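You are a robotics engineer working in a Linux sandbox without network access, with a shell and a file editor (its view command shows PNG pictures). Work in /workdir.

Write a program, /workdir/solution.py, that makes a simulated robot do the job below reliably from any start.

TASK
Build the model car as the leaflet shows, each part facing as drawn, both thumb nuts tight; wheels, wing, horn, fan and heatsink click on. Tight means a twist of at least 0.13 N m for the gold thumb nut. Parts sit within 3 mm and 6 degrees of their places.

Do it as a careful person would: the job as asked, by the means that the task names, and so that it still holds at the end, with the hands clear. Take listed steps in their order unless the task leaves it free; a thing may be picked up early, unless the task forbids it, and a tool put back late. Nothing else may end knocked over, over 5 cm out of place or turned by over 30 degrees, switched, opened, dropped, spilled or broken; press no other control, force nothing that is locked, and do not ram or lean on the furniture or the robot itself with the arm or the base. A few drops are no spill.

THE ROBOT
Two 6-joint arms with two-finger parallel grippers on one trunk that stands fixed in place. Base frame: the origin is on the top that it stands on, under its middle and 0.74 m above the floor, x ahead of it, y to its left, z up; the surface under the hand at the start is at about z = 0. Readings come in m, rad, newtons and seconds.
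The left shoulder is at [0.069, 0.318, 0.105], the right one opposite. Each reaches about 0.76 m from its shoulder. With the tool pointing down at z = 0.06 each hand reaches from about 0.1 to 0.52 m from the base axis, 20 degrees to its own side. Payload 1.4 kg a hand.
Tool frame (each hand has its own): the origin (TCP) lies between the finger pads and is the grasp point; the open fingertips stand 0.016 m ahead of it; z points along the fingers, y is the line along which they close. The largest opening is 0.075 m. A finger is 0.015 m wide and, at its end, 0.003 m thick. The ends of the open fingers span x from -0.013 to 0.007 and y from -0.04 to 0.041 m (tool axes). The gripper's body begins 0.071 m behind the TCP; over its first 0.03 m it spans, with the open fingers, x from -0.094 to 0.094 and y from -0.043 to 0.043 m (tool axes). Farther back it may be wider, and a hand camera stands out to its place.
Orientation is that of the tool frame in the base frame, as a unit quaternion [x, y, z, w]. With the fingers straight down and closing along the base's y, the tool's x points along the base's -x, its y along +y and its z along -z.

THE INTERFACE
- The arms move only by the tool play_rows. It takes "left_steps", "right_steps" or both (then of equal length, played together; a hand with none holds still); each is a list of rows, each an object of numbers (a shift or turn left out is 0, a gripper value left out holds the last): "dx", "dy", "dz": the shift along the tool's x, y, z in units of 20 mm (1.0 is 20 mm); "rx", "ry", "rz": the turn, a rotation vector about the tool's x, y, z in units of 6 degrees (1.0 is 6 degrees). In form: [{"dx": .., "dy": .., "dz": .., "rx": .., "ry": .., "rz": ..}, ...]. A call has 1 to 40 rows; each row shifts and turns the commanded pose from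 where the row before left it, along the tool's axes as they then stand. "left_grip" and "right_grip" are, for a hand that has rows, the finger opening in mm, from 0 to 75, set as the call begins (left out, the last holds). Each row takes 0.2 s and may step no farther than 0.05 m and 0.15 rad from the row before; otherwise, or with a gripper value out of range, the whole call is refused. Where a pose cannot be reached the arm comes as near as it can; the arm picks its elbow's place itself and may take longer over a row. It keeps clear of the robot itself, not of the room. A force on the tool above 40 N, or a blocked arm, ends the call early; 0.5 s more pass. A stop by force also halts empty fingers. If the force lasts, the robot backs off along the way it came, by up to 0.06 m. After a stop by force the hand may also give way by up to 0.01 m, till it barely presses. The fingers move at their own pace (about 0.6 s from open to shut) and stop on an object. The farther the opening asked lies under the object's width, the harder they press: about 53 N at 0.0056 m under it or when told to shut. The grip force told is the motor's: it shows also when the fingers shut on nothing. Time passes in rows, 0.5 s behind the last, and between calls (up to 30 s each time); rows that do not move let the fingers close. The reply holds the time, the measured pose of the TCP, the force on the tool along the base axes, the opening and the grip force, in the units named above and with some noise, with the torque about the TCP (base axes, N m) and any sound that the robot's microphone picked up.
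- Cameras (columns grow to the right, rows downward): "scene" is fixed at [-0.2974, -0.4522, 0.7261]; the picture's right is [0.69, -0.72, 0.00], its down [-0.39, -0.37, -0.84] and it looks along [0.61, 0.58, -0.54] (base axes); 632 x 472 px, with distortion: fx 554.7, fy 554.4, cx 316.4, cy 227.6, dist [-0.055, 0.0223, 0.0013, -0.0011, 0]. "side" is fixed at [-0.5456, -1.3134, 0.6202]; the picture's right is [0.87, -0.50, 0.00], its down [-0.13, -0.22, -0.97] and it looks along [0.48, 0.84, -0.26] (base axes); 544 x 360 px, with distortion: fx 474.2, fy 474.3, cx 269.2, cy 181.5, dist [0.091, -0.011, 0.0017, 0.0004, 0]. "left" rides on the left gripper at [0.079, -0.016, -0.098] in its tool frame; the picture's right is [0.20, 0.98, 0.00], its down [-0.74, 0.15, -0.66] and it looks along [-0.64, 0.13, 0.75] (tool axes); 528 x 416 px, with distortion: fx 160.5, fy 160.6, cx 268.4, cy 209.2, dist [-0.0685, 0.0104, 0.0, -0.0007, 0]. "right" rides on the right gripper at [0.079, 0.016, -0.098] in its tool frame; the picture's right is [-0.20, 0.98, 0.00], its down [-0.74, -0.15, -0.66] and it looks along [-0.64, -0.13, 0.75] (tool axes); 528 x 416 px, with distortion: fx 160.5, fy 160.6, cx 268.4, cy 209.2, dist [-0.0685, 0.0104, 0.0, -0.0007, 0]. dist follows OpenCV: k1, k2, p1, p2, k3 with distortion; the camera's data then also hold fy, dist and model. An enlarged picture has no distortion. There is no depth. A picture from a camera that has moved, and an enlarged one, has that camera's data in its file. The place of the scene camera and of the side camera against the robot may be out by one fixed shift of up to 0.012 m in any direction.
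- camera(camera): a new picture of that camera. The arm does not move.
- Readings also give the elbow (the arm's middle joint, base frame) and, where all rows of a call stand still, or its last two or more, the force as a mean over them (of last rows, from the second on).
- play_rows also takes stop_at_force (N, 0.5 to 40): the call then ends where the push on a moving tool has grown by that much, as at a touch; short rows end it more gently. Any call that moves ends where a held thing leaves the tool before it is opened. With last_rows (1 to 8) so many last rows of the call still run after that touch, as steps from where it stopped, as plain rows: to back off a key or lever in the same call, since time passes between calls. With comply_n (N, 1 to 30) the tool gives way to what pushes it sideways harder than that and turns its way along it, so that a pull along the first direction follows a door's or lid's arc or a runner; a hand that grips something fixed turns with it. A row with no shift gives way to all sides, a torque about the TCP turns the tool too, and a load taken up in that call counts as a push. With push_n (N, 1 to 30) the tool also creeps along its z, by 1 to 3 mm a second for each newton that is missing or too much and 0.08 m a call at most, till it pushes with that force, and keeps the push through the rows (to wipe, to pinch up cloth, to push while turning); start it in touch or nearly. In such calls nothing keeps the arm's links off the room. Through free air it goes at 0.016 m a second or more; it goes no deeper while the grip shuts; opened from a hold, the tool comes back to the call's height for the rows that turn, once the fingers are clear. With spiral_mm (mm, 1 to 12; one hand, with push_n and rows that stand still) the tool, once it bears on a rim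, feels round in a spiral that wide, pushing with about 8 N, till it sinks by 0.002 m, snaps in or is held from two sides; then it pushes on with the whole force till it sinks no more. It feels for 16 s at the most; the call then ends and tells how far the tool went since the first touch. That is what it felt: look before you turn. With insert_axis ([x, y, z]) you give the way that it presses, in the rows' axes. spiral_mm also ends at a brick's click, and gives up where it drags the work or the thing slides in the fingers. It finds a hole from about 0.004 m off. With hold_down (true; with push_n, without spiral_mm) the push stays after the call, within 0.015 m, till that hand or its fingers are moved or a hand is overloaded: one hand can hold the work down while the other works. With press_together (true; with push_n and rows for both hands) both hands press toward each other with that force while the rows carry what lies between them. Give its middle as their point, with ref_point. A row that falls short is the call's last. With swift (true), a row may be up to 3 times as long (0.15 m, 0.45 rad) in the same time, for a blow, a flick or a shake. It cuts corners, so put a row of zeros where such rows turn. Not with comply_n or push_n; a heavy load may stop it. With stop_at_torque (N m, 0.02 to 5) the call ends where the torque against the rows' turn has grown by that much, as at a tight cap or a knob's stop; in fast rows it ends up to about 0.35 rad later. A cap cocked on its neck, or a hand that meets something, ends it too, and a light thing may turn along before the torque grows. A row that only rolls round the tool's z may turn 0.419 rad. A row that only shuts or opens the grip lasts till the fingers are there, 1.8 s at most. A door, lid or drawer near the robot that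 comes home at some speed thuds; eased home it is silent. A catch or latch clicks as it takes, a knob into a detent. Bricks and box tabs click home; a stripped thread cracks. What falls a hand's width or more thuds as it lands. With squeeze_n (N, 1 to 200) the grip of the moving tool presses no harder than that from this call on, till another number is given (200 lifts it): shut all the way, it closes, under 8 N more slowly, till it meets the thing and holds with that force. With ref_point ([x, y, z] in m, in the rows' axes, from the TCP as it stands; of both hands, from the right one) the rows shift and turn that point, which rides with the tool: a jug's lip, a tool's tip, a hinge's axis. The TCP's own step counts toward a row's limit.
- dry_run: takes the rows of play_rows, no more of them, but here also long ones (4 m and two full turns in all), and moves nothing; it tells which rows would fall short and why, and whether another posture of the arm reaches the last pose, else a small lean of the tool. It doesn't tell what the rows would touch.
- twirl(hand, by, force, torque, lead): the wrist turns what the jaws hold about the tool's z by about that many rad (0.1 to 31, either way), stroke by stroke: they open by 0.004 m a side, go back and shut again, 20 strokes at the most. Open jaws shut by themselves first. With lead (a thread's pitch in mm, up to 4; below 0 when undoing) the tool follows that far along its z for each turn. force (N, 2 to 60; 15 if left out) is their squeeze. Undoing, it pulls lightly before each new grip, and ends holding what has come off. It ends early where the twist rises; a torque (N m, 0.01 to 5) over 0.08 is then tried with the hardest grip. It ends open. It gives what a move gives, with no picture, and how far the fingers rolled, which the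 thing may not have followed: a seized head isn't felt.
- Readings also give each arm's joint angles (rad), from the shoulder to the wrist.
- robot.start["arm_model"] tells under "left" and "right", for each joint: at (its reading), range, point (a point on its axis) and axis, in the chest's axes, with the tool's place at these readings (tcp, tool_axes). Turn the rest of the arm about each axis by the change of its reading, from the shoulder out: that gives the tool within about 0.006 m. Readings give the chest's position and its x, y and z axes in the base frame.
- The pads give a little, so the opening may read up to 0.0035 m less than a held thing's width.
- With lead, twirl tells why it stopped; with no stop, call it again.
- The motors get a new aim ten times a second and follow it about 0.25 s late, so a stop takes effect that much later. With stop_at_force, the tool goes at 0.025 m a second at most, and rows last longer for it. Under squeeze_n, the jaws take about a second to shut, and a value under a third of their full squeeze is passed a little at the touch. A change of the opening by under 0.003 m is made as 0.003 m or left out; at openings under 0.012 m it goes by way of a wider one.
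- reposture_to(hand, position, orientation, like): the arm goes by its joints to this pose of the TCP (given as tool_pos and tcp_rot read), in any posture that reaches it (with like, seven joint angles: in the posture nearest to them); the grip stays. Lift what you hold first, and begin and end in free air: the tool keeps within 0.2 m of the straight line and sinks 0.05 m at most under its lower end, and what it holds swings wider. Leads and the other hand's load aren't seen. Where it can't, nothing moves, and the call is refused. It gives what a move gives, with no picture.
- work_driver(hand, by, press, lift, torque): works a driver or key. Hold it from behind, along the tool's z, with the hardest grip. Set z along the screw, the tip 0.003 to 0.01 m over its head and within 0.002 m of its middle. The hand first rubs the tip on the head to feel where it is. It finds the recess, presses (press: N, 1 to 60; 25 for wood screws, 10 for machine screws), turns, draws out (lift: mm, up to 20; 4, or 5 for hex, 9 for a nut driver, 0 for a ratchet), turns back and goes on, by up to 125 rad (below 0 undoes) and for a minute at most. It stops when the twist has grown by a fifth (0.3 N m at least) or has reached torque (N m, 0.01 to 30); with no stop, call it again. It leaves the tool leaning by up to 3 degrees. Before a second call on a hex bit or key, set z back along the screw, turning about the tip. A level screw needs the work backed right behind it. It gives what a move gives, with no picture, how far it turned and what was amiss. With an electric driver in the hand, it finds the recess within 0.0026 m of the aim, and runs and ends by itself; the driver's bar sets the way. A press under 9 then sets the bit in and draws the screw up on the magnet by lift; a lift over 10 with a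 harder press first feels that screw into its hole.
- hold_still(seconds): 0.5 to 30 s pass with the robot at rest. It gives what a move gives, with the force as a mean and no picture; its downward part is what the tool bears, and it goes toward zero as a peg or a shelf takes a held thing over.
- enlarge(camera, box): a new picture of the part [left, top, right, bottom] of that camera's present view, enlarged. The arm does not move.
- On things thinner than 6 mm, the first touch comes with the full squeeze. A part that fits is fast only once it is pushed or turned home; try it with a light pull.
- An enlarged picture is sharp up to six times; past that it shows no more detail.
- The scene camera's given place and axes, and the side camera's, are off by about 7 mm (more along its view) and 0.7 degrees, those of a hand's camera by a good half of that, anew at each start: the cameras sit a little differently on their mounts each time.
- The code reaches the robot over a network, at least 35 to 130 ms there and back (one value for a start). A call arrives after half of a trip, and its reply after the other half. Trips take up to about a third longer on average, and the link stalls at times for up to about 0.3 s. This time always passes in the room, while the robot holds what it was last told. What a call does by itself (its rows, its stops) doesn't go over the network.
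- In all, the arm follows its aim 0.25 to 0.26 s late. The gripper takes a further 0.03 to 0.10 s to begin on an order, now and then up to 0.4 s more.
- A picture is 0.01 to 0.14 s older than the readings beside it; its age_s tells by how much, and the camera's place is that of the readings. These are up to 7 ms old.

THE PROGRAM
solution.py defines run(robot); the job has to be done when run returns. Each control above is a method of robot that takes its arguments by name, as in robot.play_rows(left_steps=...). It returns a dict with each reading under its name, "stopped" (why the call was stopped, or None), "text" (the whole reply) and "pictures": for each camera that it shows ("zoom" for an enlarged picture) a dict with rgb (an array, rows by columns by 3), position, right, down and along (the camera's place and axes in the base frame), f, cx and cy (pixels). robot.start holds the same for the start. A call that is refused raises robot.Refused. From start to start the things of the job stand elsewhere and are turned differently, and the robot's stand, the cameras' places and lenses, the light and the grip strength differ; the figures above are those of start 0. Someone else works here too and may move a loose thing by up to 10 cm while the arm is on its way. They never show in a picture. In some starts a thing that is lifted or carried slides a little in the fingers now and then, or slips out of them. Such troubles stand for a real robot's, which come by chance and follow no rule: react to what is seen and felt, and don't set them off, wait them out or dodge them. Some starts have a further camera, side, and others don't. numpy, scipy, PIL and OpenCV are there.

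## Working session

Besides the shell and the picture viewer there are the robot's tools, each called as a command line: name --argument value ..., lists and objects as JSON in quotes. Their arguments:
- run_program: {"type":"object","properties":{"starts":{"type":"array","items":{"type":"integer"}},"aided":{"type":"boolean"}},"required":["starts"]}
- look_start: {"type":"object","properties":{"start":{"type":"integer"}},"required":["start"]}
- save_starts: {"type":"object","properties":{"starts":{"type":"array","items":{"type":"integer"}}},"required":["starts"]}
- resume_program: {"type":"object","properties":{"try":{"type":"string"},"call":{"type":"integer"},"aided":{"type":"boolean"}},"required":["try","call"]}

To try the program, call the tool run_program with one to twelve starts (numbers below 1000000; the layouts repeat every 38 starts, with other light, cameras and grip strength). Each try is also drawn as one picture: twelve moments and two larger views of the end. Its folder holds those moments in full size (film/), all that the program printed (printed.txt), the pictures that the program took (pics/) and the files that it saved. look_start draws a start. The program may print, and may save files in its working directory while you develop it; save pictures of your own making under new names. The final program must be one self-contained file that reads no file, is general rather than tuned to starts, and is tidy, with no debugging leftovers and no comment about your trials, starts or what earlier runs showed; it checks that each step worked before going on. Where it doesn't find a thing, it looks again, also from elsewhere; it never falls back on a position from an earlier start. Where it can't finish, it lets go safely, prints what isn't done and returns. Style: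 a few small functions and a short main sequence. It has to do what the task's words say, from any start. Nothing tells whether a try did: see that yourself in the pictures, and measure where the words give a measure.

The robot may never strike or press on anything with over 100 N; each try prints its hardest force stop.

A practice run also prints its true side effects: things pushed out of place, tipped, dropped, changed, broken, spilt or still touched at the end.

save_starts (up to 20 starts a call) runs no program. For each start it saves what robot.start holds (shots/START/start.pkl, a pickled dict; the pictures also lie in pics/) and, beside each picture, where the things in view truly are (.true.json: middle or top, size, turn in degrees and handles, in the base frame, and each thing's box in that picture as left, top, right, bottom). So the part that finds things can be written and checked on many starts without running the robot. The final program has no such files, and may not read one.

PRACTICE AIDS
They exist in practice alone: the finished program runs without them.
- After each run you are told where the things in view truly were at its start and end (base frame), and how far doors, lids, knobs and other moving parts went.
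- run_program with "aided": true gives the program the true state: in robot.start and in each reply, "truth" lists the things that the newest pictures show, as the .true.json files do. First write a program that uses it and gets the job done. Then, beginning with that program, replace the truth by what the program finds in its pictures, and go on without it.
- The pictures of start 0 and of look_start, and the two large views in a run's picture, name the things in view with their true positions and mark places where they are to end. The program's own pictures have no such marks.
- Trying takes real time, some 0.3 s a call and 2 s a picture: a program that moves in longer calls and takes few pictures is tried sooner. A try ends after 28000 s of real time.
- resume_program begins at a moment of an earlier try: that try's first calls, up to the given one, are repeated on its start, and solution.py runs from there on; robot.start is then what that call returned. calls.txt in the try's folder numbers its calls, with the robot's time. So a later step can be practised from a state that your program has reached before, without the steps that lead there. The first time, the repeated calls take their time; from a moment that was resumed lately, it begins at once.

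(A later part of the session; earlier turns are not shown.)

```bash
cd /workdir/dev; cat src/80_plan.py src/90_handle.py
```

```text
# ---------------------------------------------------------------- choosing grasps

HARD = 14  # the cost from which a grasp is too tight to rely on
SKEWS = 0, -15, 15, -30, 30, -45, 45, 90
ELBOW_ROOM = Body(rod(0, 0, 160, -50, 50, "skip"))  # kept free round a part that is stuck
Hold = namedtuple("Hold", "arm pose grasp width skew steep way seated")  # one end of a move


def strain(q):
    """The cost of postures near the ends of the joints' ranges."""
    return 5 * np.exp((0.04 - np.minimum(q - LOWEST, HIGHEST - q)) / 0.06).sum(-1)


def hand_costs(arm, scene, tools, openings, way, wanted=True, backs=(0,)):
    """What it costs the hand to follow a way (shifts) from each of these poses, and to draw back so far; infinite where it can't."""
    costs, openings = np.where(wanted, np.zeros(tools.shape[:-2]), np.inf), np.broadcast_to(openings, tools.shape[:-2])
    for offset, back in itertools.product(along(np.array(way, float), 12), backs):
        live = np.isfinite(costs)
        if not live.any():
            break
        q = arm.joints(shift(*offset) @ tools[live] @ shift(z=-back))
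        cost, fine = np.full(len(q), np.inf), ~np.isnan(q[:, 0])
        if fine.any():
            room = arm.room(q[fine], scene, openings[live][fine])
            room = (room - np.where(np.arange(room.shape[1]) < arm.balls[:, 4].nonzero()[0].size, 0, 2)).min(1)
            cost[fine] = np.where(room > 0.5, 6 / (np.abs(room) + 0.3) + strain(q[fine]), np.inf)
        costs[live] = np.maximum(costs[live], cost)
    for tool in arm.shunned:
        far, turned = gap(tools, tool)
        costs += 25 * np.exp(-(far / 20) ** 2 - (turned / 20) ** 2)
    return costs


class Stop:
    """A pose of a part, and what each grasp costs there. The open hand comes and goes along its fingers, or if need be from
    above; the part leaves or arrives by the best of some ways (shifts from that pose)."""

    def __init__(self, cell, arm, part, pose, ways, slack, wanted=True):
        self.arm, self.part, self.pose, self.ways = arm, part, pose, [np.array(way, float) for way in ways]
        scene, tools, openings = cell.scene(arm, part), pose @ part.folds[:, None] @ part.grasps, np.minimum(part.widths + slack, 75)
        empty = hand_costs(arm, scene, tools, openings, ways[0][:1], wanted, (0, 11, 22, 33) if slack else (0,))
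        self.steep = np.isinf(empty) & (pose is part.pose and not part.racked)
        empty = np.minimum(empty, 4 + hand_costs(arm, scene, tools, openings, [0 * UP, 33 * UP], self.steep))
        self.table = np.array([np.maximum(empty, hand_costs(arm, scene, tools, part.widths, way, np.isfinite(empty))) + norm(way[1, :2]) / 40
                               for way in self.ways])
        self.costs = self.table.min((0, 1)) + part.blind * (pose is part.seat and part.slot is None)

    def hold(self, number):
        part, (way, fold) = self.part, np.unravel_index(self.table[..., number].argmin(), self.table.shape[:2])
        return Hold(self.arm, self.pose @ part.folds[fold], part.grasps[number], part.widths[number], part.skews[number],
                    self.steep[fold, number], self.ways[way], self.pose is part.seat)


def along(way, spacing):
    return np.concatenate([way[:1]] + [np.linspace(a, b, 2 + int(norm(b - a) / spacing))[1:] for a, b in zip(way, way[1:])])


def ways_out(cell, part):
    """The ways by which a part can be taken off the bench: straight up, or else first sideways."""
    scene, skin, ways = cell.scene(cell.arms[0], part)[1:], carry(part.pose, part.skin), []
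    now = clearance(scene, skin, 0).min()

    def room(*leg):
        return clearance(scene, skin + along(np.array(leg), 5)[:, None], 0).min()

    if part.racked or room(0 * UP, 38 * UP) > min(4, now - 0.5):
        return [[0 * UP, 38 * UP]]
    for side in turn("z", rad(range(0, 360, 20)))[:, :3, 0]:
        for out in np.outer(range(10, 130, 10), side) + 2 * UP:
            if room(out - 10 * side, out) < min(2, now - 0.5):
                break
            if room(out, out + 38 * UP) > 6:
                ways.append([0 * UP, out, out + 38 * UP])
                break
    return sorted(ways, key=lambda way: norm(way[1]))[:9]


def cheapest(part, starts, ends):
    """The best of all moves between these stops: its cost, and its two ends."""
    moves = [(start.costs + end.costs + part.awkward, start, end) for start in starts for end in ends if start.arm is end.arm]
    moves = [(costs.min(), start.hold(costs.argmin()), end.hold(costs.argmin())) for costs, start, end in moves]
    return min(moves, key=lambda move: move[0], default=(np.inf,))


def departures(cell, part):
    if part.pose[2, 3] < 6 and part.pose[2, 2] > 0.95 and not part.racked:
        part.pose = shift(*part.pose[:2, 3]) @ turn("z", np.arctan2(part.pose[1, 0], part.pose[0, 0]))
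    ways = ways_out(cell, part)
    return [Stop(cell, arm, part, part.pose, ways, 8) for arm in cell.arms if ways]


def grasp_cost(cell, part):
    return min([(stop.costs + part.awkward).min() for stop in departures(cell, part)], default=np.inf)


def hemmed_in(cell, part):
    """Whether a part will be hard to get at, once the parts before it are on the car."""
    earlier = {other: other.pose for other in cell.parts[:cell.parts.index(part)]}
    for other in earlier:
        other.pose = other.seat
    cost = grasp_cost(cell, part)
    for other in earlier:
        other.pose = earlier[other]
    return cost > HARD


def discomfort(cell, scene, skin):
    """How badly a thing would lie for the hands: too far off, too near an arm's foot, hemmed in, or under the deck."""
    reach = min(norm(skin.mean(0)[:2] - arm.base[:2, 3]) for arm in cell.arms)
    room = clearance(scene, np.r_[skin, skin * (1, 1, 0) + DECK * UP], 0, 45.0).min()
    return max(0, reach - 430, 220 - reach) / 4 + 45 - room - clearance([(UNDER_DECK, HERE)], skin, 0, 1.0).min() / 2


def outlets(cell, part, *without):
    """Straight pushes along the bench after which a part lies better; the best first, each with how badly it still lies."""
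    scene, skin, found = cell.scene(cell.arms[0], part, *without)[1:], carry(part.pose, part.skin), []
    least, now = min(3, clearance(scene, skin, 0).min() - 0.5), discomfort(cell, scene, skin)
    for direction in turn("z", rad(np.arange(0, 360, 15)))[:, :3, 0]:
        best = now
        for push in np.outer(range(20, 141, 20), direction):
            if clearance(scene, np.r_[skin + push - 10 * direction, skin + push], 0).min() < least:
                break
            cost = discomfort(cell, scene, skin + push) + norm(push) / 20
            if cost < best - 3:
                best = cost
                found.append((cost, push))
    return sorted(found, key=lambda outlet: outlet[0])


def stances():
    """Ways to hold the strap for a push along x: lying with an edge ahead, or as a paddle with a face or its end ahead.
    Each has a cost, a slant against the push, the strap's pose, and the way by which it can be slipped in."""
    for slant, side, beyond in itertools.product(rad([0, -22, 22]), (1, -1), (8, 16, 35)):
        yield 8 * abs(slant) + 60 / beyond, slant, shift(0, side * (69 - beyond), 4), (0, side, 0)
    for rise, lean, flip in itertools.product(rad([45, 60, 75, 90, 115, 140, 165, 180]), rad([0, -12, 12, -28, 28, -50, 50]), (0, np.pi)):
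        pose = turn("x", lean) @ turn("y", -rise) @ turn("z", -np.pi / 2) @ turn("y", flip) @ shift(0, 60.5, -2)
        if rise < 2.5 or not lean:
            yield 7 + 4 * abs(rise - 1.7) + 4 * abs(lean), 0, shift(z=5.5 + 6 * np.sin(rise)) @ pose, (-1, 0, 0)


def stroke(scene, skin, strap, push, slant, stance, out):
    """The strap's last pose in a stroke against a thing, and its way back from there; None if it would hit something else."""
    frame, blade = shift(*skin.mean(0)[:2]) @ turn("z", np.arctan2(push[1], push[0]) + slant), carry(stance, strap.skin)
    behind = carry(inv(frame), skin)[:, 0].min() - blade[blade[:, 2] < skin[:, 2].max() + 3, 0].max() - 8
    blade, end = carry(frame @ shift(behind), blade), push + 5 * unit(push)
    for entry in np.outer([0, 40, 80, 120], frame[:3, :3] @ out):
        way = np.array([end, 0 * end, entry, entry + 45 * UP])
        if clearance(scene, blade + along(way[:3], 8)[:, None], 0, 3.0).min() < 2:
            return None
        if clearance(scene, blade + along(way[2:], 8)[:, None], 0, 7.0).min() > 6:
            return shift(*end) @ frame @ shift(behind) @ stance, way - end


def plan_stroke(cell, part):
    """The best stroke of the strap against a part: its cost, the push, and the strap's move from where it lies."""
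    strap, scene, skin = cell.strap, cell.scene(cell.arms[0], part, cell.strap)[1:], carry(part.pose, part.skin)
    starts, best = departures(cell, strap), (np.inf,)
    for (cost, push), (clumsy, *stance) in sorted(itertools.product(outlets(cell, part, strap), stances()), key=lambda pair: pair[0][0] + pair[1][0]):
        if cost + clumsy + 8 > best[0]:
            break
        if found := stroke(scene, skin, strap, push, *stance):
            ends = [Stop(cell, start.arm, strap, found[0], found[1:], 0, np.isfinite(start.costs)) for start in starts]
            effort, *move = cheapest(strap, starts, ends)
            best = min(best, (cost + clumsy + effort, push, *move), key=lambda entry: entry[0])
    if np.isfinite(best[0]): log("  stroke", part.name, best[2].arm.name, best[0], "push", best[1], "entry", best[3].way[2] - best[3].way[1], "grasp", best[2].grasp[:3, 3], "axis", best[3].pose[:3, 1], "hand", (best[3].pose @ best[3].grasp)[:3, 2])  #DEV
    return best


def fingertips(tilts, spins=(0,)):
    """Poses of the shut hand with the lowest corner of its fingertips at the origin; and how far each leans."""
    rolls, tilts, spins = (rad(np.ravel(grid)) for grid in np.meshgrid(np.arange(0, 360, 15), tilts, spins))
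    turns = turn("z", rolls) @ turn("y", np.pi + tilts) @ turn("z", spins)
    corners = np.array([3, 0, 16]) - np.array([4, 2.9, 0]) * np.sign(turns[:, 2, :3].round(3))
    distinct = (tilts > 0) | (spins == 0)
    return (turns @ shift(*-corners.T))[distinct], tilts[distinct]


def plan_drag(cell, part):
    """The best way to draw a part along under a fingertip: its cost, the push, the arm, and its first pose."""
    (tips, tilts), best = fingertips([0, 15, 30, 42, 54, 66], range(0, 360, 20)), (np.inf,)
    half, height = np.minimum(part.body.high, -part.body.low)[:2], 50 - cast([(part.body, HERE)], np.array([0, 2, 50]), -UP[None])[0][0]
    tools = shift(*part.pose[:2, 3], height + 2) @ tips
    for arm in cell.arms:
        scene = cell.scene(arm, part)
        live = np.isfinite(hand_costs(arm, scene, tools, 0, [(0, 0, 0), (0, 0, 20)]))
        for cost, push in outlets(cell, part):
            trail = -unit(push) * min(10, 1 / np.abs(unit(push) @ part.pose[:3, :2] / half).max() - 5)
            costs = cost + 12 * height / half.min() + 2 * tilts + hand_costs(arm, scene, shift(*trail) @ tools, 0, [push + 20 * UP, push, 0 * UP], live)
            best = min(best, (costs.min(), push, arm, shift(*trail) @ tools[costs.argmin()]), key=lambda entry: entry[0])
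            if cost + 3 + 12 * height / half.min() > best[0]:
                break
    if np.isfinite(best[0]): log("  drag", part.name, best[2].name, best[0], "push", best[1], "z", best[3][:3, 2])  #DEV
    return best


def plan(cell, part, aside):
    """The next move for a part: to its seat if its turn has come and that goes well with one grasp, or else to a better place."""
    starts = departures(cell, part)
    way = np.outer([part.drop, part.entry + 14], part.seat[:3, 2])
    ends = [Stop(cell, arm, part, part.seat, [way], 5, part.final) for arm in cell.arms]
    best = cheapest(part, starts, ends)
    ideal = min((end.costs + part.awkward).min() for end in ends)
    total, draw, taken = np.inf if aside else best[0], cell.random.normal, cell.scene(cell.arms[0], part)[1:]
    taken += [(ELBOW_ROOM, other.pose) for other in cell.parts if other.stuck and other is not part and not other.placed and other.pose is not None]
    log("  direct", part.name, best[0], "ideal", ideal, np.array([min((s.costs + part.awkward).min() for s in starts if s.arm is a) for a in cell.arms if starts]))  #DEV
    for attempt in range(900 * np.isfinite(ideal)):
        if total < ideal + 6 + attempt / 12 and (attempt == 0 or attempt > 25):
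            break
        spot = cell.mounts @ shift(draw(280, 90), draw(cell.random.choice([-480, -230, 0, 0, 0, 230, 480]), 90))
        pose = spot @ turn("z", cell.random.uniform(0, 2 * np.pi)) @ shift(*-part.body.middle[:2])
        if outside(spot[None, :3, 3], NEAR + 30, FAR - 50)[0] or clearance(taken, carry(pose, part.skin), 0, 30.0).min() < min(30, 40 - attempt / 30):
            continue
        stops = [Stop(cell, arm, part, pose, [[0 * UP, 30 * UP]], 14,
                      np.isfinite([stop.costs for stop in starts + ends if stop.arm is arm]).any(0)) for arm in cell.arms]
        move = cheapest(part, starts, stops)
        if move[0] / 2 + cheapest(part, stops, ends)[0] + 3 < total:
            total, best = move[0] / 2 + cheapest(part, stops, ends)[0] + 3, move
    if not np.isfinite(total):
        raise Impasse(f"no grasp takes the {part.name} to its seat")
    log("  plan", part.name, best[1].arm.name, "total", total, "seat" if best[2].seated else best[2].pose[:2, 3], "way", best[1].way[-1], "width", best[1].width, "tilt", np.degrees(np.arccos(-best[1].grasp[2, 2])), "skew", best[1].skew * 57.3, "cost", best[0])  #DEV
    return best[1:]


def sound_plan(cell, part, aside):
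    """A move at both ends of which the robot's guard lets the hand be."""
    for _ in range(6):
        start, end = plan(cell, part, aside)
        cell.make_way(start.arm)
        barred = [hold.pose @ hold.grasp for hold in (start, end) if not hold.arm.allows(hold.pose @ hold.grasp)]
        if not barred:
            return start, end
        log("  barred")  #DEV
        start.arm.shunned += barred
    raise Trouble(f"the hands can't get at the {part.name}")


# ---------------------------------------------------------------- taking and placing

CLICKING = 7, 13, 17, 21, 25, 29, 33, 36  # N
TIGHT = 0.22  # N m at the wrist: the 0.13 asked for, and the joint's own friction
Touch = namedtuple("Touch", "cost arm spot tip posture")


def look_in_rack(cell, arm, part):
    """A thin rod shows too little of its distance, so its rack is found first."""
    picture = arm.picture(part.slot[:3, 3] + 0.6 * part.body.middle, 80)
    others = [entry for entry in cell.view(arm) if entry[0] is not ROD_RACK]
    cell.rod_rack, _, share = fit(picture, ROD_RACK, cell.rod_rack, spread(3, 3, 1, 0.3, 0.3, 0.6), others, (4, 2, 1))
    log("  rack", share, carry(cell.rod_rack, [part.slot[:3, 3]])[0] - part.slot[:3, 3])  #DEV
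    return picture, [cell.rod_rack @ part.slot @ turn("x", lean) for lean in rad([0, 3])], spread(0.4, 0.4, 0.2, 2, 2, 0.1)


def look_at(cell, arm, part):
    """Finds a part anew in a close picture. Tells whether it did."""
< truncated lines 255-620 >
...asides = (np.ravel(grid) for grid in grids)
    tools = (shift(out * 47, part.seat[1, 3], AXLE) @ turn("x", leans) @ shift(z=3.8) @ turn("y", np.pi + out * slants)
             @ shift(-24.5 * out) @ turn("z", flips) @ shift(asides - 3, 0, -16))
    for arm in cell.arms:
        postures = arm.joints(tools @ shift(z=[[-2], [-12], [-24]]))
        fine = ~np.isnan(postures).any((0, 2))
        rooms = arm.room(postures[:, fine], cell.scene(arm), 56).min((0, 2))
        costs = tools[fine, 2, 2] + 4 / np.maximum(rooms, 0.01) + strain(postures[0, fine]) + np.abs(asides[fine]) / 4 + 60 * (slants[fine] - rad(10)) ** 2
        choices += [(cost + (arm is not cell.busy), arm, tool) for cost, tool in zip(costs, tools[fine]) if cost < 20]
    if not choices:
        raise Trouble("the hands can't get round the wheel")
    _, arm, tool = min(choices, key=lambda choice: choice[0])
    log("  pinch", arm.name, len(choices), _, tool[:3, 2], np.degrees(arm.joints(tool)))  #DEV
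    return arm, tool


def pinch(cell, part):
    """Squeezes a wheel home between one finger on its hub and the other behind the axle's mount. Tells whether it clicked."""
    cell.withdraw(cell.busy, part.seat[:3, 2])
    arm, tool = pinch_pose(cell, part)
    cell.approach(arm, tool @ shift(z=-24), -tool[:3, 2], 56)
    for height in 24, 10:
        cell.sight(arm, arm.picture(part.seat[:3, 3], 120))
        arm.slide(tool @ shift(z=-height), 6)
        arm.settle(tool @ shift(z=-height), 0.8, 4, tool[:3, 2])
    arm.slide(tool @ shift(z=1.5), 3)
    arm.settle(tool, 0.8, 2, (0, 0, 0))
    log("  at", (arm.tool - tool)[:3, 3]); show("pinch", arm.picture(part.seat[:3, 3], 70))  #DEV
    arm.grip(0)
    log("  pinched", arm.width, (arm.tool - tool)[:3, 3], arm.reply[arm.name + "_grasp_force"]); show("pinch", arm.picture(part.seat[:3, 3], 70))  #DEV
    arm.grip(56)
    arm.slide(tool @ shift(z=-24))
    cell.withdraw(arm, -tool[:3, 2])
    return arm.snapped


def ring(cell, arm, part, height):
    """Postures that turn the hand clockwise round a nut that far over its seat, as far as the wrist goes."""
    postures = arm.joints(part.seat @ turn("z", -rad(np.arange(0, 720, 6))) @ shift(z=height + 19) @ turn("y", np.pi) @ shift(-1))
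    fine = np.abs(postures[:, 5]) < rad(108)
    fine[fine] = arm.room(postures[fine], cell.scene(arm, part)[2:], 30).min(1) > 0
    run = max(np.split(np.arange(len(fine)), np.flatnonzero(np.diff(fine)) + 1), key=lambda run: fine[run].sum())
    return postures[run[fine[run]]]


def wind_back(arm, postures):
    nearest = np.abs(postures[:, 5] - arm.q[5]).argmin()
    arm.slide(arm.frames(postures[nearest])[3])
    arm.play(postures[nearest::-1])


def screw(cell, part):
    """Runs a nut down with light strokes, then turns it with a firm grip till the wrist bears well over the twist asked for."""
    height = (inv(part.seat) @ part.pose)[2, 3]
    arm = max(cell.arms, key=lambda arm: min(len(ring(cell, arm, part, level)) for level in (0, height)) + 7 * (arm is cell.busy))

    def arc(height):
        postures = ring(cell, arm, part, height)
        if len(postures) < 8:
            raise Trouble("there is no room to turn the thumb nut")
        return postures

    cell.withdraw(cell.busy, UP)
    cell.approach(arm, arm.frames(arc(height)[0])[3], UP, 31)
    for stroke in range(22):
        postures = arc(height)
        wind_back(arm, postures)
        arm.settle(arm.frames(postures[0])[3], 0.7, 3)
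        height, twists = inspect(cell, arm, part, 15)[2], []
        firm = height < 0.45 or stroke > 12
        postures = arc(height - (0.3 if height < 5 else 3))
        arm.grip(0, squeeze_n=50 if firm else 20)
        for chunk in postures[1:, None] if firm else [postures[1:]]:
            ran = arm.play(chunk)
            twists.append(-np.dot(arm.reply[arm.name + "_ft_torque"], arm.reading[:3, 2]))
            if not ran or sum(twists[-4:]) / 4 > TIGHT or norm((arm.tool - part.seat)[:2, 3]) > 5:
                break
        log("  stroke", stroke, firm, np.array(twists), arm.width)  #DEV
        arm.restate(arm.reading)
        arm.grip(31, squeeze_n=200)
        tight = firm and sum(twists[-4:]) / 4 > TIGHT
        if tight:
            break
    lift_off(cell, arm, UP)
    return tight


def mount(cell, hold):
    """Puts the load on its seat, and clicks it in if that can be done without letting go. Behind the stand the push
    slants toward it, lest the car tips."""
    arm, part, target = hold.arm, hold.arm.load, hold.pose
    bring(cell, arm, target, hold.way[-1])
    checkpoint(cell, "over " + part.name)  #DEV
    engage(cell, arm, target)
    if part.fastening == "click" and not arm.snapped:
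        overhang = max(0, STAND_END - target[1, 3])
        press(arm, target[:3, 3], unit(np.array([0, overhang / 150, -1])), CLICKING[:4] if overhang else CLICKING)
    let_go(arm, arm.width + 7)
    part.placed, part.fast = True, arm.snapped
    cell.withdraw(arm, -arm.tool[:3, 2])
    checkpoint(cell, "placed " + part.name)  #DEV


def secure(cell, part):
    """Checks a part that has been put on its seat; presses, pinches or screws it home if it isn't yet."""
    height = part.entry if part.fastening else 6 if part.thin else 2.3
    off = np.zeros(6) if part.fast else inspect(cell, cell.busy, part, height)
    astray, tilt = norm(off[:2]), np.degrees(norm(off[3:5]))
    if astray > 3.5 or off[2] > part.entry + 1.5 or tilt > 14:
        part.placed = False
        raise Trouble(f"the {part.name} has missed its seat")
    if part.fast or (not part.fastening and off[2] < height and tilt < 4.5):
        part.fitted, part.pose = True, min(part.seat @ part.folds, key=lambda folded: gap(folded, part.pose)[1])
        cell.withdraw(cell.busy, part.seat[:3, 2])
        log("FITTED", part.name)  #DEV
    else:
        part.fast = dict(thread=screw, pinch=pinch).get(part.fastening, poke)(cell, part)


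def adapted(cell, hold):
    """The end of a move as it suits the way in which the load really sits in the fingers."""
    arm, part, tool = hold.arm, hold.arm.load, hold.pose @ hold.grasp
    if np.less(gap(arm.grasp, hold.grasp), (5, 7)).all():
        return hold
    tools = hold.pose @ part.folds @ arm.grasp
    costs = hand_costs(arm, cell.scene(arm), tools, arm.width + 3, hold.way) + gap(tools, tool)[1] / 20
    log("  adapted", np.array(gap(arm.grasp, hold.grasp)), costs.min(), costs.argmin(), overlap(part, arm.grasp))  #DEV
    if np.isinf(costs.min()) or overlap(part, arm.grasp) < -0.5:
        raise Trouble(f"the {part.name} has slid too far in the fingers")
    return hold._replace(pose=hold.pose @ part.folds[costs.argmin()])


def move(cell, part, aside):
    """Carries a part to its seat or to a better place; if that fails twice, back to where it lay."""
    start, end = sound_plan(cell, part, aside)
    pick(cell, part, start)
    for hold in end, end, start:
        try:
            return mount(cell, adapted(cell, hold)) if hold.seated else set_down(cell, hold)
        except Trouble as trouble:
            if not hold.arm.load or hold is start:
                raise
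            log("TROUBLE", trouble); checkpoint(cell, "trouble")  #DEV
            print(trouble)
            hold.arm.shunned.append(hold.pose @ hold.grasp)


def drag(cell, part, push, arm, tool):
    """Presses lightly on a part with shut fingers and draws it along the bench."""
    cell.approach(arm, shift(z=20) @ tool, UP, 0)
    before = part.middle
    look_at(cell, arm, part)
    if norm(part.middle - before) > 12:
        raise Trouble(f"the {part.name} has been moved")
    tool, force = shift(*part.middle - before) @ tool, 2 * unit(push) - 5 * UP
    arm.slide(shift(z=2) @ tool, 5)
    arm.settle(shift(z=2) @ tool, 1, 4)
    arm.slide(shift(z=-7) @ arm.tool, 2)
    arm.bear(fingertip(arm), -5 * UP)
    log("  pressed", (arm.tool - tool)[:3, 3]); show("drag", arm.picture(part.middle, 60))  #DEV
    arm.play([arm.loaded(q, (3.5, 0, 16), force) for q in arm.line(shift(*push) @ arm.tool, 4)])
    log("  dragged", (arm.tool - tool)[:3, 3], push); show("drag", arm.picture(part.middle + push, 60))  #DEV
    part.pose = shift(*(arm.tool - tool)[:2, 3]) @ part.pose
    arm.bear(fingertip(arm), -2 * UP)
    lift_off(cell, arm, UP)


def rake(cell, part, push, start, end):
    """Pushes a part along the bench with the strap, and puts the strap back."""
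    arm, targets = start.arm, shift(*end.way[::-1].T) @ end.pose
    cell.make_way(arm)
    if not all(arm.allows(target @ end.grasp) for target in targets):
        arm.shunned.append(end.pose @ end.grasp)
        raise Trouble(f"the {arm.name} arm has no room for that stroke")
    pick(cell, cell.strap, start)
    try:
        bring(cell, arm, targets[0], UP)
        before = part.middle
        look_at(cell, arm, part)
        log("  rake look", part.middle - before)  #DEV
        if norm(part.middle - before) > 15:
            raise Trouble(f"the {part.name} has been moved")
        if outside(before[None], CHASSIS.low, CHASSIS.high)[0] > 20:
            targets = shift(*(part.middle - before)[:2]) @ targets
        tools = targets @ arm.grasp
        for k in 1, 2, 3:
            if arm.slide(tools[k], 6):
                arm.settle(tools[k], 1.5, 3 * (k < 3), (0, 0, 0))
            log("  rake", k, step_of(inv(targets[k]) @ arm.tool @ inv(arm.grasp)) * DEG); show("rake", arm.picture(part.middle, 110), cell.strap.body, arm.tool @ inv(arm.grasp), cell.view(arm, cell.strap))  #DEV
            if gap(arm.tool, tools[k])[0] > 10:
                arm.shunned.append(end.pose @ end.grasp)
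                break
        for tool in tools[k - 1::-1]:
            arm.slide(tool, 6)
        part.pose = shift(*push * (k == 3)) @ part.pose
        look_in_hand(cell, arm, spread(1.5, 0.5, 1.5, 0.7, 4, 0.7))
    finally:
        if arm.load:
            set_down(cell, start)


def best_shove(cell, part):
    """The best way to shift a part without taking it: with the strap or, if it has a plain top, under a fingertip."""
    shoves = [] if part.fastening else [(drag, *plan_drag(cell, part))]
    shoves += [] if cell.strap.placed or cell.strap.pose is None else [(rake, *plan_stroke(cell, part))]
    return min(shoves if part.pose[2, 3] == 0 else [], key=lambda shove: shove[1], default=(None, np.inf))


def obstacle(cell, part, effort):
    """The loose part nearby, if any, without which a shove would take much less effort."""
    loose = [other for other in cell.parts if other is not part and other.slot is None and other.pose is not None and not other.placed]
    near = sorted((norm(carry(other.pose, other.skin) - part.middle, axis=1).min(), k) for k, other in enumerate(loose))
    best, worst = effort - 10, None
    for other in [loose[k] for far, k in near[:4] if far < 180 and best > 30 and grasp_cost(cell, loose[k]) < HARD + 6]:
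        pose, other.pose = other.pose, None
        eased, other.pose = min(best_shove(cell, part)[1], 55), pose
        best, worst = (eased - 3, other) if eased < best else (best, worst)
    return worst


def dislodge(cell, part, aside):
    """Shifts a part that is hard to get at: by a grasp askew or by a shove. What stands in the way is moved first."""
    part.find_grasps(SKEWS if len(part.folds) < 5 else [0], 3)
    try:
        cost, part.stuck = grasp_cost(cell, part), True
        shove, effort, *details = best_shove(cell, part) if cost > HARD + 6 else (None, np.inf)
        other = obstacle(cell, part, effort) if cost > 2 * HARD else None
        log("  dislodge", part.name, cost, effort, other and other.name)  #DEV
        if other:
            move(cell, other, True)
        elif effort < 3 * cost:
            shove(cell, part, *details)
            part.lose(part.middle)
        elif np.isfinite(cost):
            move(cell, part, aside)
        else:
            part.lose(part.middle)
            raise Impasse(f"the hands can't get at the {part.name}")
    finally:
        part.find_grasps([0], 12)


def recover(cell):
    """Lowers what the hand still holds till it rests on something, lets go, and draws back."""
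    arm, part = cell.busy, cell.busy.load
    if part:
        with suppress(Trouble):
            tools = shift(z=-np.arange(0, 400, 3)) @ arm.tool
            rooms = arm.room(arm.joints(tools, -0.02), cell.scene(arm), arm.width, arm.cargo()).min(1)
            arm.slide(tools[np.argmin(rooms > 3)])
            creep(arm, -UP, 3)
    with suppress(Trouble):
        if arm.load:
            let_go(arm, arm.width + 12)
        elif 3 < arm.width and arm.opening < arm.width - 2:
            arm.grip(arm.width + 9, squeeze_n=200)
        cell.back_off(arm)
    if part and part.pose is not None and not part.racked:
        part.lose(part.middle)


def persist(cell, part, aside):
    """Takes the steps that a part needs, one after the other, till it is seen or heard to be fitted; or, ahead of its
    turn, till it lies within easy reach."""
    patience = 12 if aside else 20
    while patience > 0 and not part.fitted:
        try:
            patience -= 1
            for lost in part, cell.strap:
                if lost.pose is None:
                    survey(cell, [lost], lost.lost_at)
            if part.placed:
                secure(cell, part)
            elif not part.racked and hemmed_in(cell, part):
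                checkpoint(cell, "hard " + part.name)  #DEV
                dislodge(cell, part, aside)
            elif aside:
                part.stuck = False
                return
            else:
                move(cell, part, aside)
        except (Trouble, ValueError, IndexError) as trouble:
            log("TROUBLE", trouble, "" if isinstance(trouble, Trouble) else "CRASH " + __import__("traceback").format_exc()); checkpoint(cell, "trouble")  #DEV
            print(trouble)
            patience -= 11 * isinstance(trouble, Impasse)
            recover(cell)


def install(cell, part):
    """Fits a part. Before the car is begun, and before the strap goes onto it, moves aside what would be hard to get at later."""
    if part in (cell.parts[0], cell.strap):
        for later in cell.parts:
            if later.slot is None and not later.fitted and (later.pose is not None or part is cell.strap):
                persist(cell, later, True)
    for arm in cell.arms:
        arm.allow_for_play()
        arm.snapped = False
    persist(cell, part, False)
    checkpoint(cell, "done " + part.name)  #DEV
    return part.fitted


def run(robot):
    cell = Cell(robot)
    try:
        get_bearings(cell)
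        survey(cell, cell.parts)
        checkpoint(cell, "survey")  #DEV
        for part in cell.parts:
            if not install(cell, part):
                break
    except Trouble as trouble:
        print(trouble)
    for arm in cell.arms:
        cell.make_way(arm)
    missing = [part.name for part in cell.parts if not part.fitted]
    print("Not fitted: " + ", ".join(missing) if missing else "The car is built.")
```

```bash
cd /workdir/dev; sed -n 1,385p src/90_handle.py
```

```text
# ---------------------------------------------------------------- taking and placing

CLICKING = 7, 13, 17, 21, 25, 29, 33, 36  # N
TIGHT = 0.22  # N m at the wrist: the 0.13 asked for, and the joint's own friction
Touch = namedtuple("Touch", "cost arm spot tip posture")


def look_in_rack(cell, arm, part):
    """A thin rod shows too little of its distance, so its rack is found first."""
    picture = arm.picture(part.slot[:3, 3] + 0.6 * part.body.middle, 80)
    others = [entry for entry in cell.view(arm) if entry[0] is not ROD_RACK]
    cell.rod_rack, _, share = fit(picture, ROD_RACK, cell.rod_rack, spread(3, 3, 1, 0.3, 0.3, 0.6), others, (4, 2, 1))
    log("  rack", share, carry(cell.rod_rack, [part.slot[:3, 3]])[0] - part.slot[:3, 3])  #DEV
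    return picture, [cell.rod_rack @ part.slot @ turn("x", lean) for lean in rad([0, 3])], spread(0.4, 0.4, 0.2, 2, 2, 0.1)


def look_at(cell, arm, part):
    """Finds a part anew in a close picture. Tells whether it did."""
    if outside(part.middle[None], CHASSIS.low, CHASSIS.high)[0] < 50:
        cell.sight(arm, arm.picture(part.middle * (0.6, 0.9, 1), 130))
    if part.racked and part.thin:
        picture, guesses, doubt = look_in_rack(cell, arm, part)
    else:
        picture, doubt = arm.picture(part.middle, part.frame), spread(3, 3, 2, 0.4, 0.4, 3)
        guesses = [part.pose] + [pose for _, pose in search(picture, part.body, [part.pose], 10, cell.view(arm, part))]
    others = cell.view(arm, part)
    bare_bench(picture, others)
    fits = [fit(picture, part.body, guess, doubt, others, (3, 2, 1)) for guess in guesses]
    found = [(merit(picture, part, pose, share, others) * (1 - 0.015 * gap(pose, part.pose)[0]), pose) for pose, _, share in fits]
    if not part.racked:
        match, pose = recognise(picture, part, [part.middle], 10, others)
        found.append((match - 0.03, pose))
    match, pose = max(found, key=lambda entry: entry[0])
    log("  look", part.name, np.array([f[0] for f in found]), step_of(inv(part.pose) @ pose) * DEG, "at", step_of(pose) * DEG); show("look " + part.name, picture, part.body, pose, others)  #DEV
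    shown = showing(picture, part, part.pose, others)[2]
    if match > 0.2 * min(1, 0.4 + shown) and shown > 0.15:
        part.pose = min(pose @ part.folds, key=lambda folded: gap(folded, part.pose)[1])
        return True
    if shown > 0.5 and not part.racked:
        part.lose(part.middle)
        raise Trouble(f"the {part.name} is not where it was")
    return False


def overlap(part, grasp):
    """How deep in a part the fingertips' pads lie."""
    return -clearance([(part.body, inv(grasp))], np.array([(3, 0, 11), (1, 0, 5)]), 0).min()


def look_in_hand(cell, arm, doubt, picture=None):
    """Finds how the hand holds its load; if that isn't as it was, the load may have slid between the fingers.
    Gives the share of its edges that were found."""
    part, into_part = arm.load, adjoint(arm.grasp)
    picture = picture or arm.picture(carry(arm.tool @ inv(arm.grasp), [part.body.middle])[0], part.frame)
    tool, others = picture.pose @ inv(arm.mount), cell.view(arm, part)

    def trial(slip, doubt):
        return fit(picture, part.body, tool @ slip @ inv(arm.grasp), into_part @ doubt @ into_part.T, others, (4, 2, 1))[::2]

    pose, share = trial(HERE, doubt)
    for needed, reaches, angles, askew in (0.6, (-4, 0, 4), (-10, 0, 10), 0.5), (0.33, (-9, 0, 9), (-40, -22, 0, 22, 40), 4):
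        if share < needed:
            slips = [shift(x, 0, z) @ turn("y", rad(angle)) for x in reaches for z in (*reaches, 2 * reaches[2]) for angle in angles]
            slid = max((trial(slip, spread(3, 0.3, 3, askew, 6, askew)) for slip in slips), key=lambda result: result[1])
            log("  slid?", share, slid[1], step_of(inv(tool) @ slid[0] @ arm.grasp) * DEG)  #DEV
            if slid[1] > max(0.45, share + 0.15) and overlap(part, inv(slid[0]) @ tool) > -6:
                bare_bench(picture, others)
                log("  merits", merit(picture, part, *slid, others), merit(picture, part, pose, share, others))  #DEV
                pose, share = slid if merit(picture, part, *slid, others) > 1.4 * merit(picture, part, pose, share, others) else (pose, share)
    if arm.felt:
        ray = (pose - picture.pose)[:3, 3]
        pose = shift(*arm.felt * unit(ray) - ray) @ pose
    log("  in hand", share, step_of(inv(tool) @ pose @ arm.grasp) * DEG); show("hand " + part.name, picture, part.body, pose, others)  #DEV
    if share > 0.3:
        arm.grasp = inv(pose) @ tool
    return share


def reach_round(cell, part, hold):
    """Puts the open fingers round a part, with two looks at it on the way. Tells whether it was seen."""
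    arm, part.pose, tool = hold.arm, hold.pose, hold.pose @ hold.grasp
    out = UP if hold.steep else -tool[:3, 2]
    backs = shift(*np.outer(out @ tool[:3, :3], np.arange(0, 34, 3)))

    def room(scene, opening):
        return arm.room(arm.joints(part.pose @ hold.grasp @ backs, -0.02), scene, opening).min(1)

    def look():
        seen = look_at(cell, arm, part)
        if max(gap(part.pose, hold.pose)) > 14 or not room(cell.scene(arm, part)[1:], opening).min() > -0.5:
            log("  moved", np.array(gap(part.pose, hold.pose)), room(cell.scene(arm, part)[1:], opening).min())  #DEV
            raise Trouble(f"the {part.name} doesn't lie as it seemed to")
        return seen

    opening = max(np.minimum(hold.width + np.array([24, 18, 13, 8]), 75), key=lambda wide: min(4, room(cell.scene(arm, part)[1:], wide).min()))
    clear = np.min([room([(part.body, part.pose)], max(0, hold.width + more)) for more in (-12, -4, 4)], 0) > 4
    near = hold.grasp @ backs[np.argmax(clear) if clear.any() else -1]
    cell.approach(arm, tool @ backs[-1], out, opening)
    seen = look()
    arm.ease(part.pose @ near)
    seen |= look()
    arm.settle(part.pose @ near, 1.2, 4, out)
    arm.ease(part.pose @ hold.grasp)
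    return seen


def check_hold(cell, arm, hold):
    """Makes sure that the load is in the hand about as planned; one taken askew may have turned any way."""
    part, pose = arm.load, arm.tool @ inv(arm.grasp)
    if hold.skew and pose[2, 3] < 10:
        middle = carry(pose, [part.body.middle])[0]
        picture, others = arm.picture(middle, part.frame + 8), cell.view(arm, part)
        bare_bench(picture, others)
        match, found = recognise(picture, part, [middle], 14, others)
        log("  askew", match, step_of(inv(pose) @ found) * DEG if match else "", hold.skew * 57.3); show("askew", picture, part.body if match else None, found, others)  #DEV
        arm.grasp = inv(found) @ arm.tool if match > 0.2 else arm.grasp
    if 0 < look_in_hand(cell, arm, spread(1.5, 0.5, 1.5, 0.7, 2, 0.7)) < 0.2:
        arm.shunned.append(hold.pose @ hold.grasp)
        raise Trouble(f"the {part.name} sits badly in the fingers")


def pick(cell, part, hold):
    """Takes a part off the bench. The closing fingers square it up and bring it to their middle."""
    arm, seen = hold.arm, reach_round(cell, part, hold)
    opening = arm.opening
    arm.grip(0)
    log("  gripped", arm.width, "of", hold.width, "opening", opening, (arm.tool - part.pose @ hold.grasp)[:3, 3])  #DEV
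    if not (part.widths.min() if hold.skew else hold.width) - 4 < arm.width < hold.width + 2:
        arm.grip(opening)
        arm.shunned.append(hold.pose @ hold.grasp)
        if not (seen and part.racked):
            part.lose(part.middle)
        raise Trouble(f"the fingers missed the {part.name}")
    arm.grasp = hold.grasp @ motion(step_of(inv(part.pose @ hold.grasp) @ arm.tool) * (1, 0, 1, 0, 1, 0))
    arm.load, arm.held, part.placed, start = part, arm.width, False, arm.tool
    arm.felt = gap(inv(arm.grasp), arm.mount)[0] if part.thin else None
    for offset in hold.way[1:-1]:
        arm.ease(shift(*offset) @ start)
    if hold.skew or len(hold.way) > 2:
        check_hold(cell, arm, hold)
    arm.slide(shift(*hold.way[-1]) @ start)
    check_hold(cell, arm, hold)


def creep(arm, direction, force, **options):
    """Creeps along a direction of the world till the tool pushes with that force."""
    ahead = links(arm.line(shift(*direction) @ arm.tool, 10)[-1])[3]
    axis = unit((inv(arm.command) @ (ahead - links(arm.posture)[3]))[:3, 3])
    before = arm.tool  #DEV
    arm.play([solve(arm.command)] * 3, push_n=force, insert_axis=list(axis), **options)
    log("  crept", force, options, "moved", (arm.tool - before)[:3, 3], "F", arm.reply[arm.name + "_contact_force"])  #DEV


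def press(arm, point, direction, forces):
    """Presses with one force after the other, till something snaps in or the hand slips away; then eases off."""
    start = arm.tool
    for force in forces:
        ran, moved = arm.bear(point, force * direction), (arm.tool - start)[:3, 3]
        log("  bore", force, "moved", moved, gap(arm.tool, start)[1], "F", arm.reply[arm.name + "_contact_force"])  #DEV
        if arm.snapped or not ran or moved @ direction > 6 + 0.25 * force or norm(np.cross(moved, direction)) > 3 + 0.2 * force:
            break
    while force > 8:
        force = max(4, force - 12)
        arm.bear(point, force * direction)


def measure(cell, arm, target):
    """Looks at the load and the car in one picture; tells how the load lies off a pose."""
    if gap(arm.command, arm.reading)[0] > 3 or norm(arm.reply[arm.name + "_contact_force"]) > 7:
        arm.restate(arm.reading)
    picture = arm.picture(target[:3, 3] + target[:3, 2] * arm.load.entry, 70)
    cell.sight(arm, picture)
    look_in_hand(cell, arm, spread(0.7, 0.3, 0.7, 0.5, 1, 0.5), picture)
    return step_of(inv(target) @ arm.tool @ inv(arm.grasp))


def look_from_aside(cell, arm, part):
    """Takes the camera to where it sees a part from another side."""
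    point = np.r_[part.middle[:2], carry(part.pose, part.body.corners)[:, 2].max() + 1]

    def bearing(q):
        return unit((arm.frames(q)[3] @ arm.mount)[:3, 3] - point)

    before = bearing(arm.q)
    cell.withdraw(arm, UP)
    views = [q for q, seen in cell.viewpoints(arm, point[None], (110, 190), 0) if seen[0]]
    for q in sorted(views, key=lambda q: 10 * max(0.6, bearing(q) @ before) + norm(q - arm.q))[:3]:
        with suppress(Trouble):
            return cell.travel(arm, q)


def match_views(part, views, pose, doubt):
    """Fits a part to several pictures. Gives how well it then matches them all, its pose, and the share of its edges found."""
    for picture, others in views:
        pose, told, _ = fit(picture, part.body, pose, doubt, others, (3, 2, 1))
        doubt = inv(inv(doubt) + told)
    shares = [fit(picture, part.body, pose, JITTER, others, (1,))[2] for picture, others in views]
    return sum(share * (0.05 + likeness(picture, part, pose, others)) for share, (picture, others) in zip(shares, views)), pose, max(shares)


def inspect(cell, arm, part, height):
    """Finds how a part that has been let go lies off its seat; from a second side too, unless it is down to that height."""
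    views, seat = [], min(part.seat @ part.folds, key=lambda folded: gap(folded, part.pose)[1])
    trials = [(guess, spread(0.7, 0.7, 3, 2, 2, 2), 1) for guess in (part.pose, seat, seat @ shift(z=part.entry / 2))]
    trials += [(seat, spread(0.7, 0.7, 0.7, 1, 1, 1.5), 1.1)] * (part.fastening != "thread")
    for again in False, True:
        if again:
            look_from_aside(cell, arm, part)
        picture = arm.picture(part.middle, 70)
        cell.sight(arm, picture)
        views.insert(0, (picture, cell.view(arm, part)))
        bare_bench(*views[0])
        results = [(benefit, *match_views(part, views, guess, doubt)) for guess, doubt, benefit in trials]
        _, _, pose, share = max(results, key=lambda result: result[0] * result[1])
        off = step_of(inv(seat) @ pose)
        log("  INSPECT", part.name, np.array([f[1] for f in results]), share, off * DEG); show("seated " + part.name, picture, part.body, pose, views[0][1])  #DEV
        if share > 0.25 and norm(off[:2]) < 2.5 and off[2] < height and norm(off[3:5]) < rad(10 if part.fastening else 4):
            break
    if share < 0.25:
        part.lose(part.middle)
        raise Trouble(f"the {part.name} is not on its seat")
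    part.pose = pose
    return off


def bring(cell, arm, target, rise):
    cell.withdraw(arm, (0, 0, 1))
    cell.approach(arm, shift(*rise) @ target @ arm.grasp, unit(rise))


def let_go(arm, opening):
    part, arm.load = arm.load, None
    part.pose = arm.tool @ inv(arm.grasp)
    arm.grip(opening)
    arm.restate(arm.reading)


def set_down(cell, hold):
    """Puts the load on the bench."""
    arm, rise = hold.arm, hold.way[-1] - hold.way[-2]
    target = shift(*hold.way[-2]) @ (hold.pose @ hold.grasp @ inv(arm.grasp) if hold.skew else hold.pose)
    bring(cell, arm, target, rise)
    arm.slide(shift(z=4) @ target @ arm.grasp)
    creep(arm, -UP, 3)
    let_go(arm, arm.width + 12)
    cell.back_off(arm)


def line_up(cell, arm, target):
    """Brings the load by sight to just short of where it meets the car."""
    for height, within in (arm.load.entry + 6, 1.5), (arm.load.entry + 2, 0.5):
        measure(cell, arm, target)
        arm.slide(target @ shift(z=height) @ arm.grasp, 5)
        arm.settle(target @ shift(z=height) @ arm.grasp, within, free=target[:3, 2])


def feel_depth(cell, arm, target):
    """A picture tells well in which direction the load lies, but not how far off. So it is set on the brim of its seat,
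    where its height is known."""
    part = arm.load
    for side in 4, -4:
        brim = shift(*side * unit(arm.tool[:3, 1] * (1, 1, 0))) @ target
        line_up(cell, arm, brim)
        arm.slide(brim @ shift(z=part.entry - 5) @ arm.grasp, 2)
        press(arm, brim[:3, 3], -UP, [3])
        off = measure(cell, arm, target)
        ray = (arm.tool @ inv(arm.grasp) - arm.tool @ arm.mount)[:3, 3]
        further = (part.entry - off[2]) / min(-0.1, unit(ray)[2])
        log("  felt", off[:3], "further", further, "ray", unit(ray))  #DEV
        arm.restate(arm.reading)
        arm.slide(shift(z=part.entry + 7 - off[2]) @ arm.tool, 4)
        if -6 < part.entry - off[2] < 4.5:
            arm.felt = norm(ray) + further if unit(ray)[2] < -0.35 else arm.felt
            return


def engage(cell, arm, seat):
    """Lines the load up over its seat and lowers it till it has entered. Tries by sight differ along the line of sight."""
    part, up = arm.load, seat[:3, 2]
    for attempt in range(max(3, part.sighted)):
        if attempt >= part.sighted:
            feel_depth(cell, arm, seat)
        aside = unit(np.cross(up, np.cross(up, (seat - arm.tool @ arm.mount)[:3, 3])))
        target = shift(*aside * (0, 1.7, -1.7, 3.4, -3.4)[attempt] * (attempt < part.sighted)) @ seat
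        line_up(cell, arm, target)
        log("  aligned", step_of(inv(target) @ arm.tool @ inv(arm.grasp)) * DEG)  #DEV
        arm.slide(target @ shift(z=part.entry - 1.5) @ arm.grasp, 2)
        arm.settle(target @ shift(z=part.entry - 1.5) @ arm.grasp, 0.7, 3, up)
        log("  entering", step_of(inv(target) @ arm.tool @ inv(arm.grasp)) * DEG)  #DEV
        arm.slide(target @ shift(z=max(part.entry - 7, part.drop - 1)) @ arm.grasp, 2)
        for forces in [5], [7, 10], None:
            if forces:
                press(arm, target[:3, 3], -up, forces)
            else:
                creep(arm, -up, 5, spiral_mm=3)
            off = measure(cell, arm, target)
            log("  pushed", off * DEG)  #DEV
            if arm.snapped or (off[2] < part.caught and norm(off[:2]) < (2.6 if arm.felt else 4)):
                return
            if norm(off[:2]) > 4:
                break
        arm.restate(arm.reading)
        arm.slide(shift(*up * (part.entry + 8 - off[2])) @ arm.tool)
    raise Trouble(f"the {part.name} doesn't enter its seat")


def touches(cell, arms, spots):
    """The ways to bring shut fingertips onto these spots, each a pose with z pointing out of a surface; the best first."""
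    (tips, tilts), choices = fingertips(range(0, 80, 15), range(0, 360, 30)), []
    for arm, spot in itertools.product(arms, spots):
        postures = arm.joints(spot @ shift(z=[[4], [10], [20]]) @ tips)
        fine = ~np.isnan(postures).any((0, 2))
        rooms = arm.room(postures[:, fine], cell.scene(arm), 0)
        rooms[..., HAND_BALLS[:, 2].clip(0).nonzero()[0]] += 6
        for room, q, tilt, tip in zip(rooms.min((0, 2)), postures[0, fine], tilts[fine], tips[fine]):
            choices += [Touch(4 * tilt + 15 / room + strain(q) + (arm is not cell.busy), arm, spot, tip, q)] if room > 1.5 else []
    return sorted(choices, key=lambda choice: choice.cost)


def touch(cell, choices):
    """Brings shut fingertips to just over a spot, in the first of these ways. Gives the arm."""
    if not choices:
        raise Trouble("the hands can't get at a place to press")
    _, arm, spot, tip, _ = choices[0]
    log("  touch", arm.name, spot[:3, 3], np.degrees(np.arccos(-tip[2, 2])), choices[0].cost)  #DEV
    cell.approach(arm, spot @ shift(z=12) @ tip, spot[:3, 2], 0)
    cell.sight(arm, arm.picture(spot[:3, 3], 90))
    arm.slide(spot @ shift(z=6) @ tip, 4)
    arm.settle(spot @ shift(z=6) @ tip, 1, 4, spot[:3, 2])
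    return arm


def counterholds(cell, spot):
    """The ways for the left hand to hold the front of the car down that leave the right one room to get at a spot."""
    (left, right), found = cell.arms, []
    choices = touches(cell, [left], [shift(-25, 80, DECK), shift(0, 140, DECK), shift(-28, 25, DECK + 28), shift(31, 14, DECK + 17)])
    others = touches(cell, [right], [spot])[:60]
    for choice in choices[:300] if others else ():
        rooms = right.room(np.array([other.posture for other in others]), list(zip(LIMBS, left.frames(choice.posture))), 0).min(1)
        if rooms.max() > 4:
            found.append(choice._replace(cost=choice.cost + min(other.cost + 40 / room for other, room in zip(others, rooms) if room > 4)))
    return sorted(found, key=lambda choice: choice.cost)


def lift_off(cell, arm, up):
    arm.restate(arm.reading)
    arm.slide(shift(*15 * up) @ arm.tool)
    cell.withdraw(arm, up)


def fingertip(arm):
    return carry(arm.tool, [(3.5, 0, 16)])[0]


def poke(cell, part):
    """Presses a part home with a fingertip; behind the stand, the left hand keeps the car from tipping. Tells whether it clicked."""
    (left, right), up = cell.arms, part.seat[:3, 2]
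    spot, tipping = part.seat @ shift(z=2.5 if part.name == "wing" else part.body.high[2]), part.seat[1, 3] < STAND_END and part.fastening
    cell.withdraw(cell.busy, up)
    if tipping:
        left.holding = touch(cell, counterholds(cell, spot)).q
        for force in 4, 10, 20:
            left.bear(fingertip(left), -force * UP)
    try:
        arm = touch(cell, touches(cell, [right] if tipping else cell.arms, [spot]))
        arm.slide(shift(*-5 * up) @ arm.tool, 3)
        press(arm, fingertip(arm), -up, CLICKING if part.fastening else (5, 10))
        lift_off(cell, arm, up)
    finally:
        if tipping:
            left.bear(fingertip(left), -8 * UP)
            lift_off(cell, left, UP)
            left.holding = left.q
            with suppress(Trouble):
                cell.travel(right, HOME)
            left.holding, cell.busy = None, left
    return arm.snapped


def pinch_pose(cell, part):
    """The arm and the pose for a pinch: the outer finger slants so that its tip, not its blade, meets the wheel."""
    out, choices = part.seat[0, 2], []
    grids = np.meshgrid(rad(np.arange(-90, 91, 3)), rad([90, -90]), rad([13, 10, 7, 4, 1]), [-2.5, 0, 2.5])
    leans, flips, slants, asides = (np.ravel(grid) for grid in grids)
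    tools = (shift(out * 47, part.seat[1, 3], AXLE) @ turn("x", leans) @ shift(z=3.8) @ turn("y", np.pi + out * slants)
```

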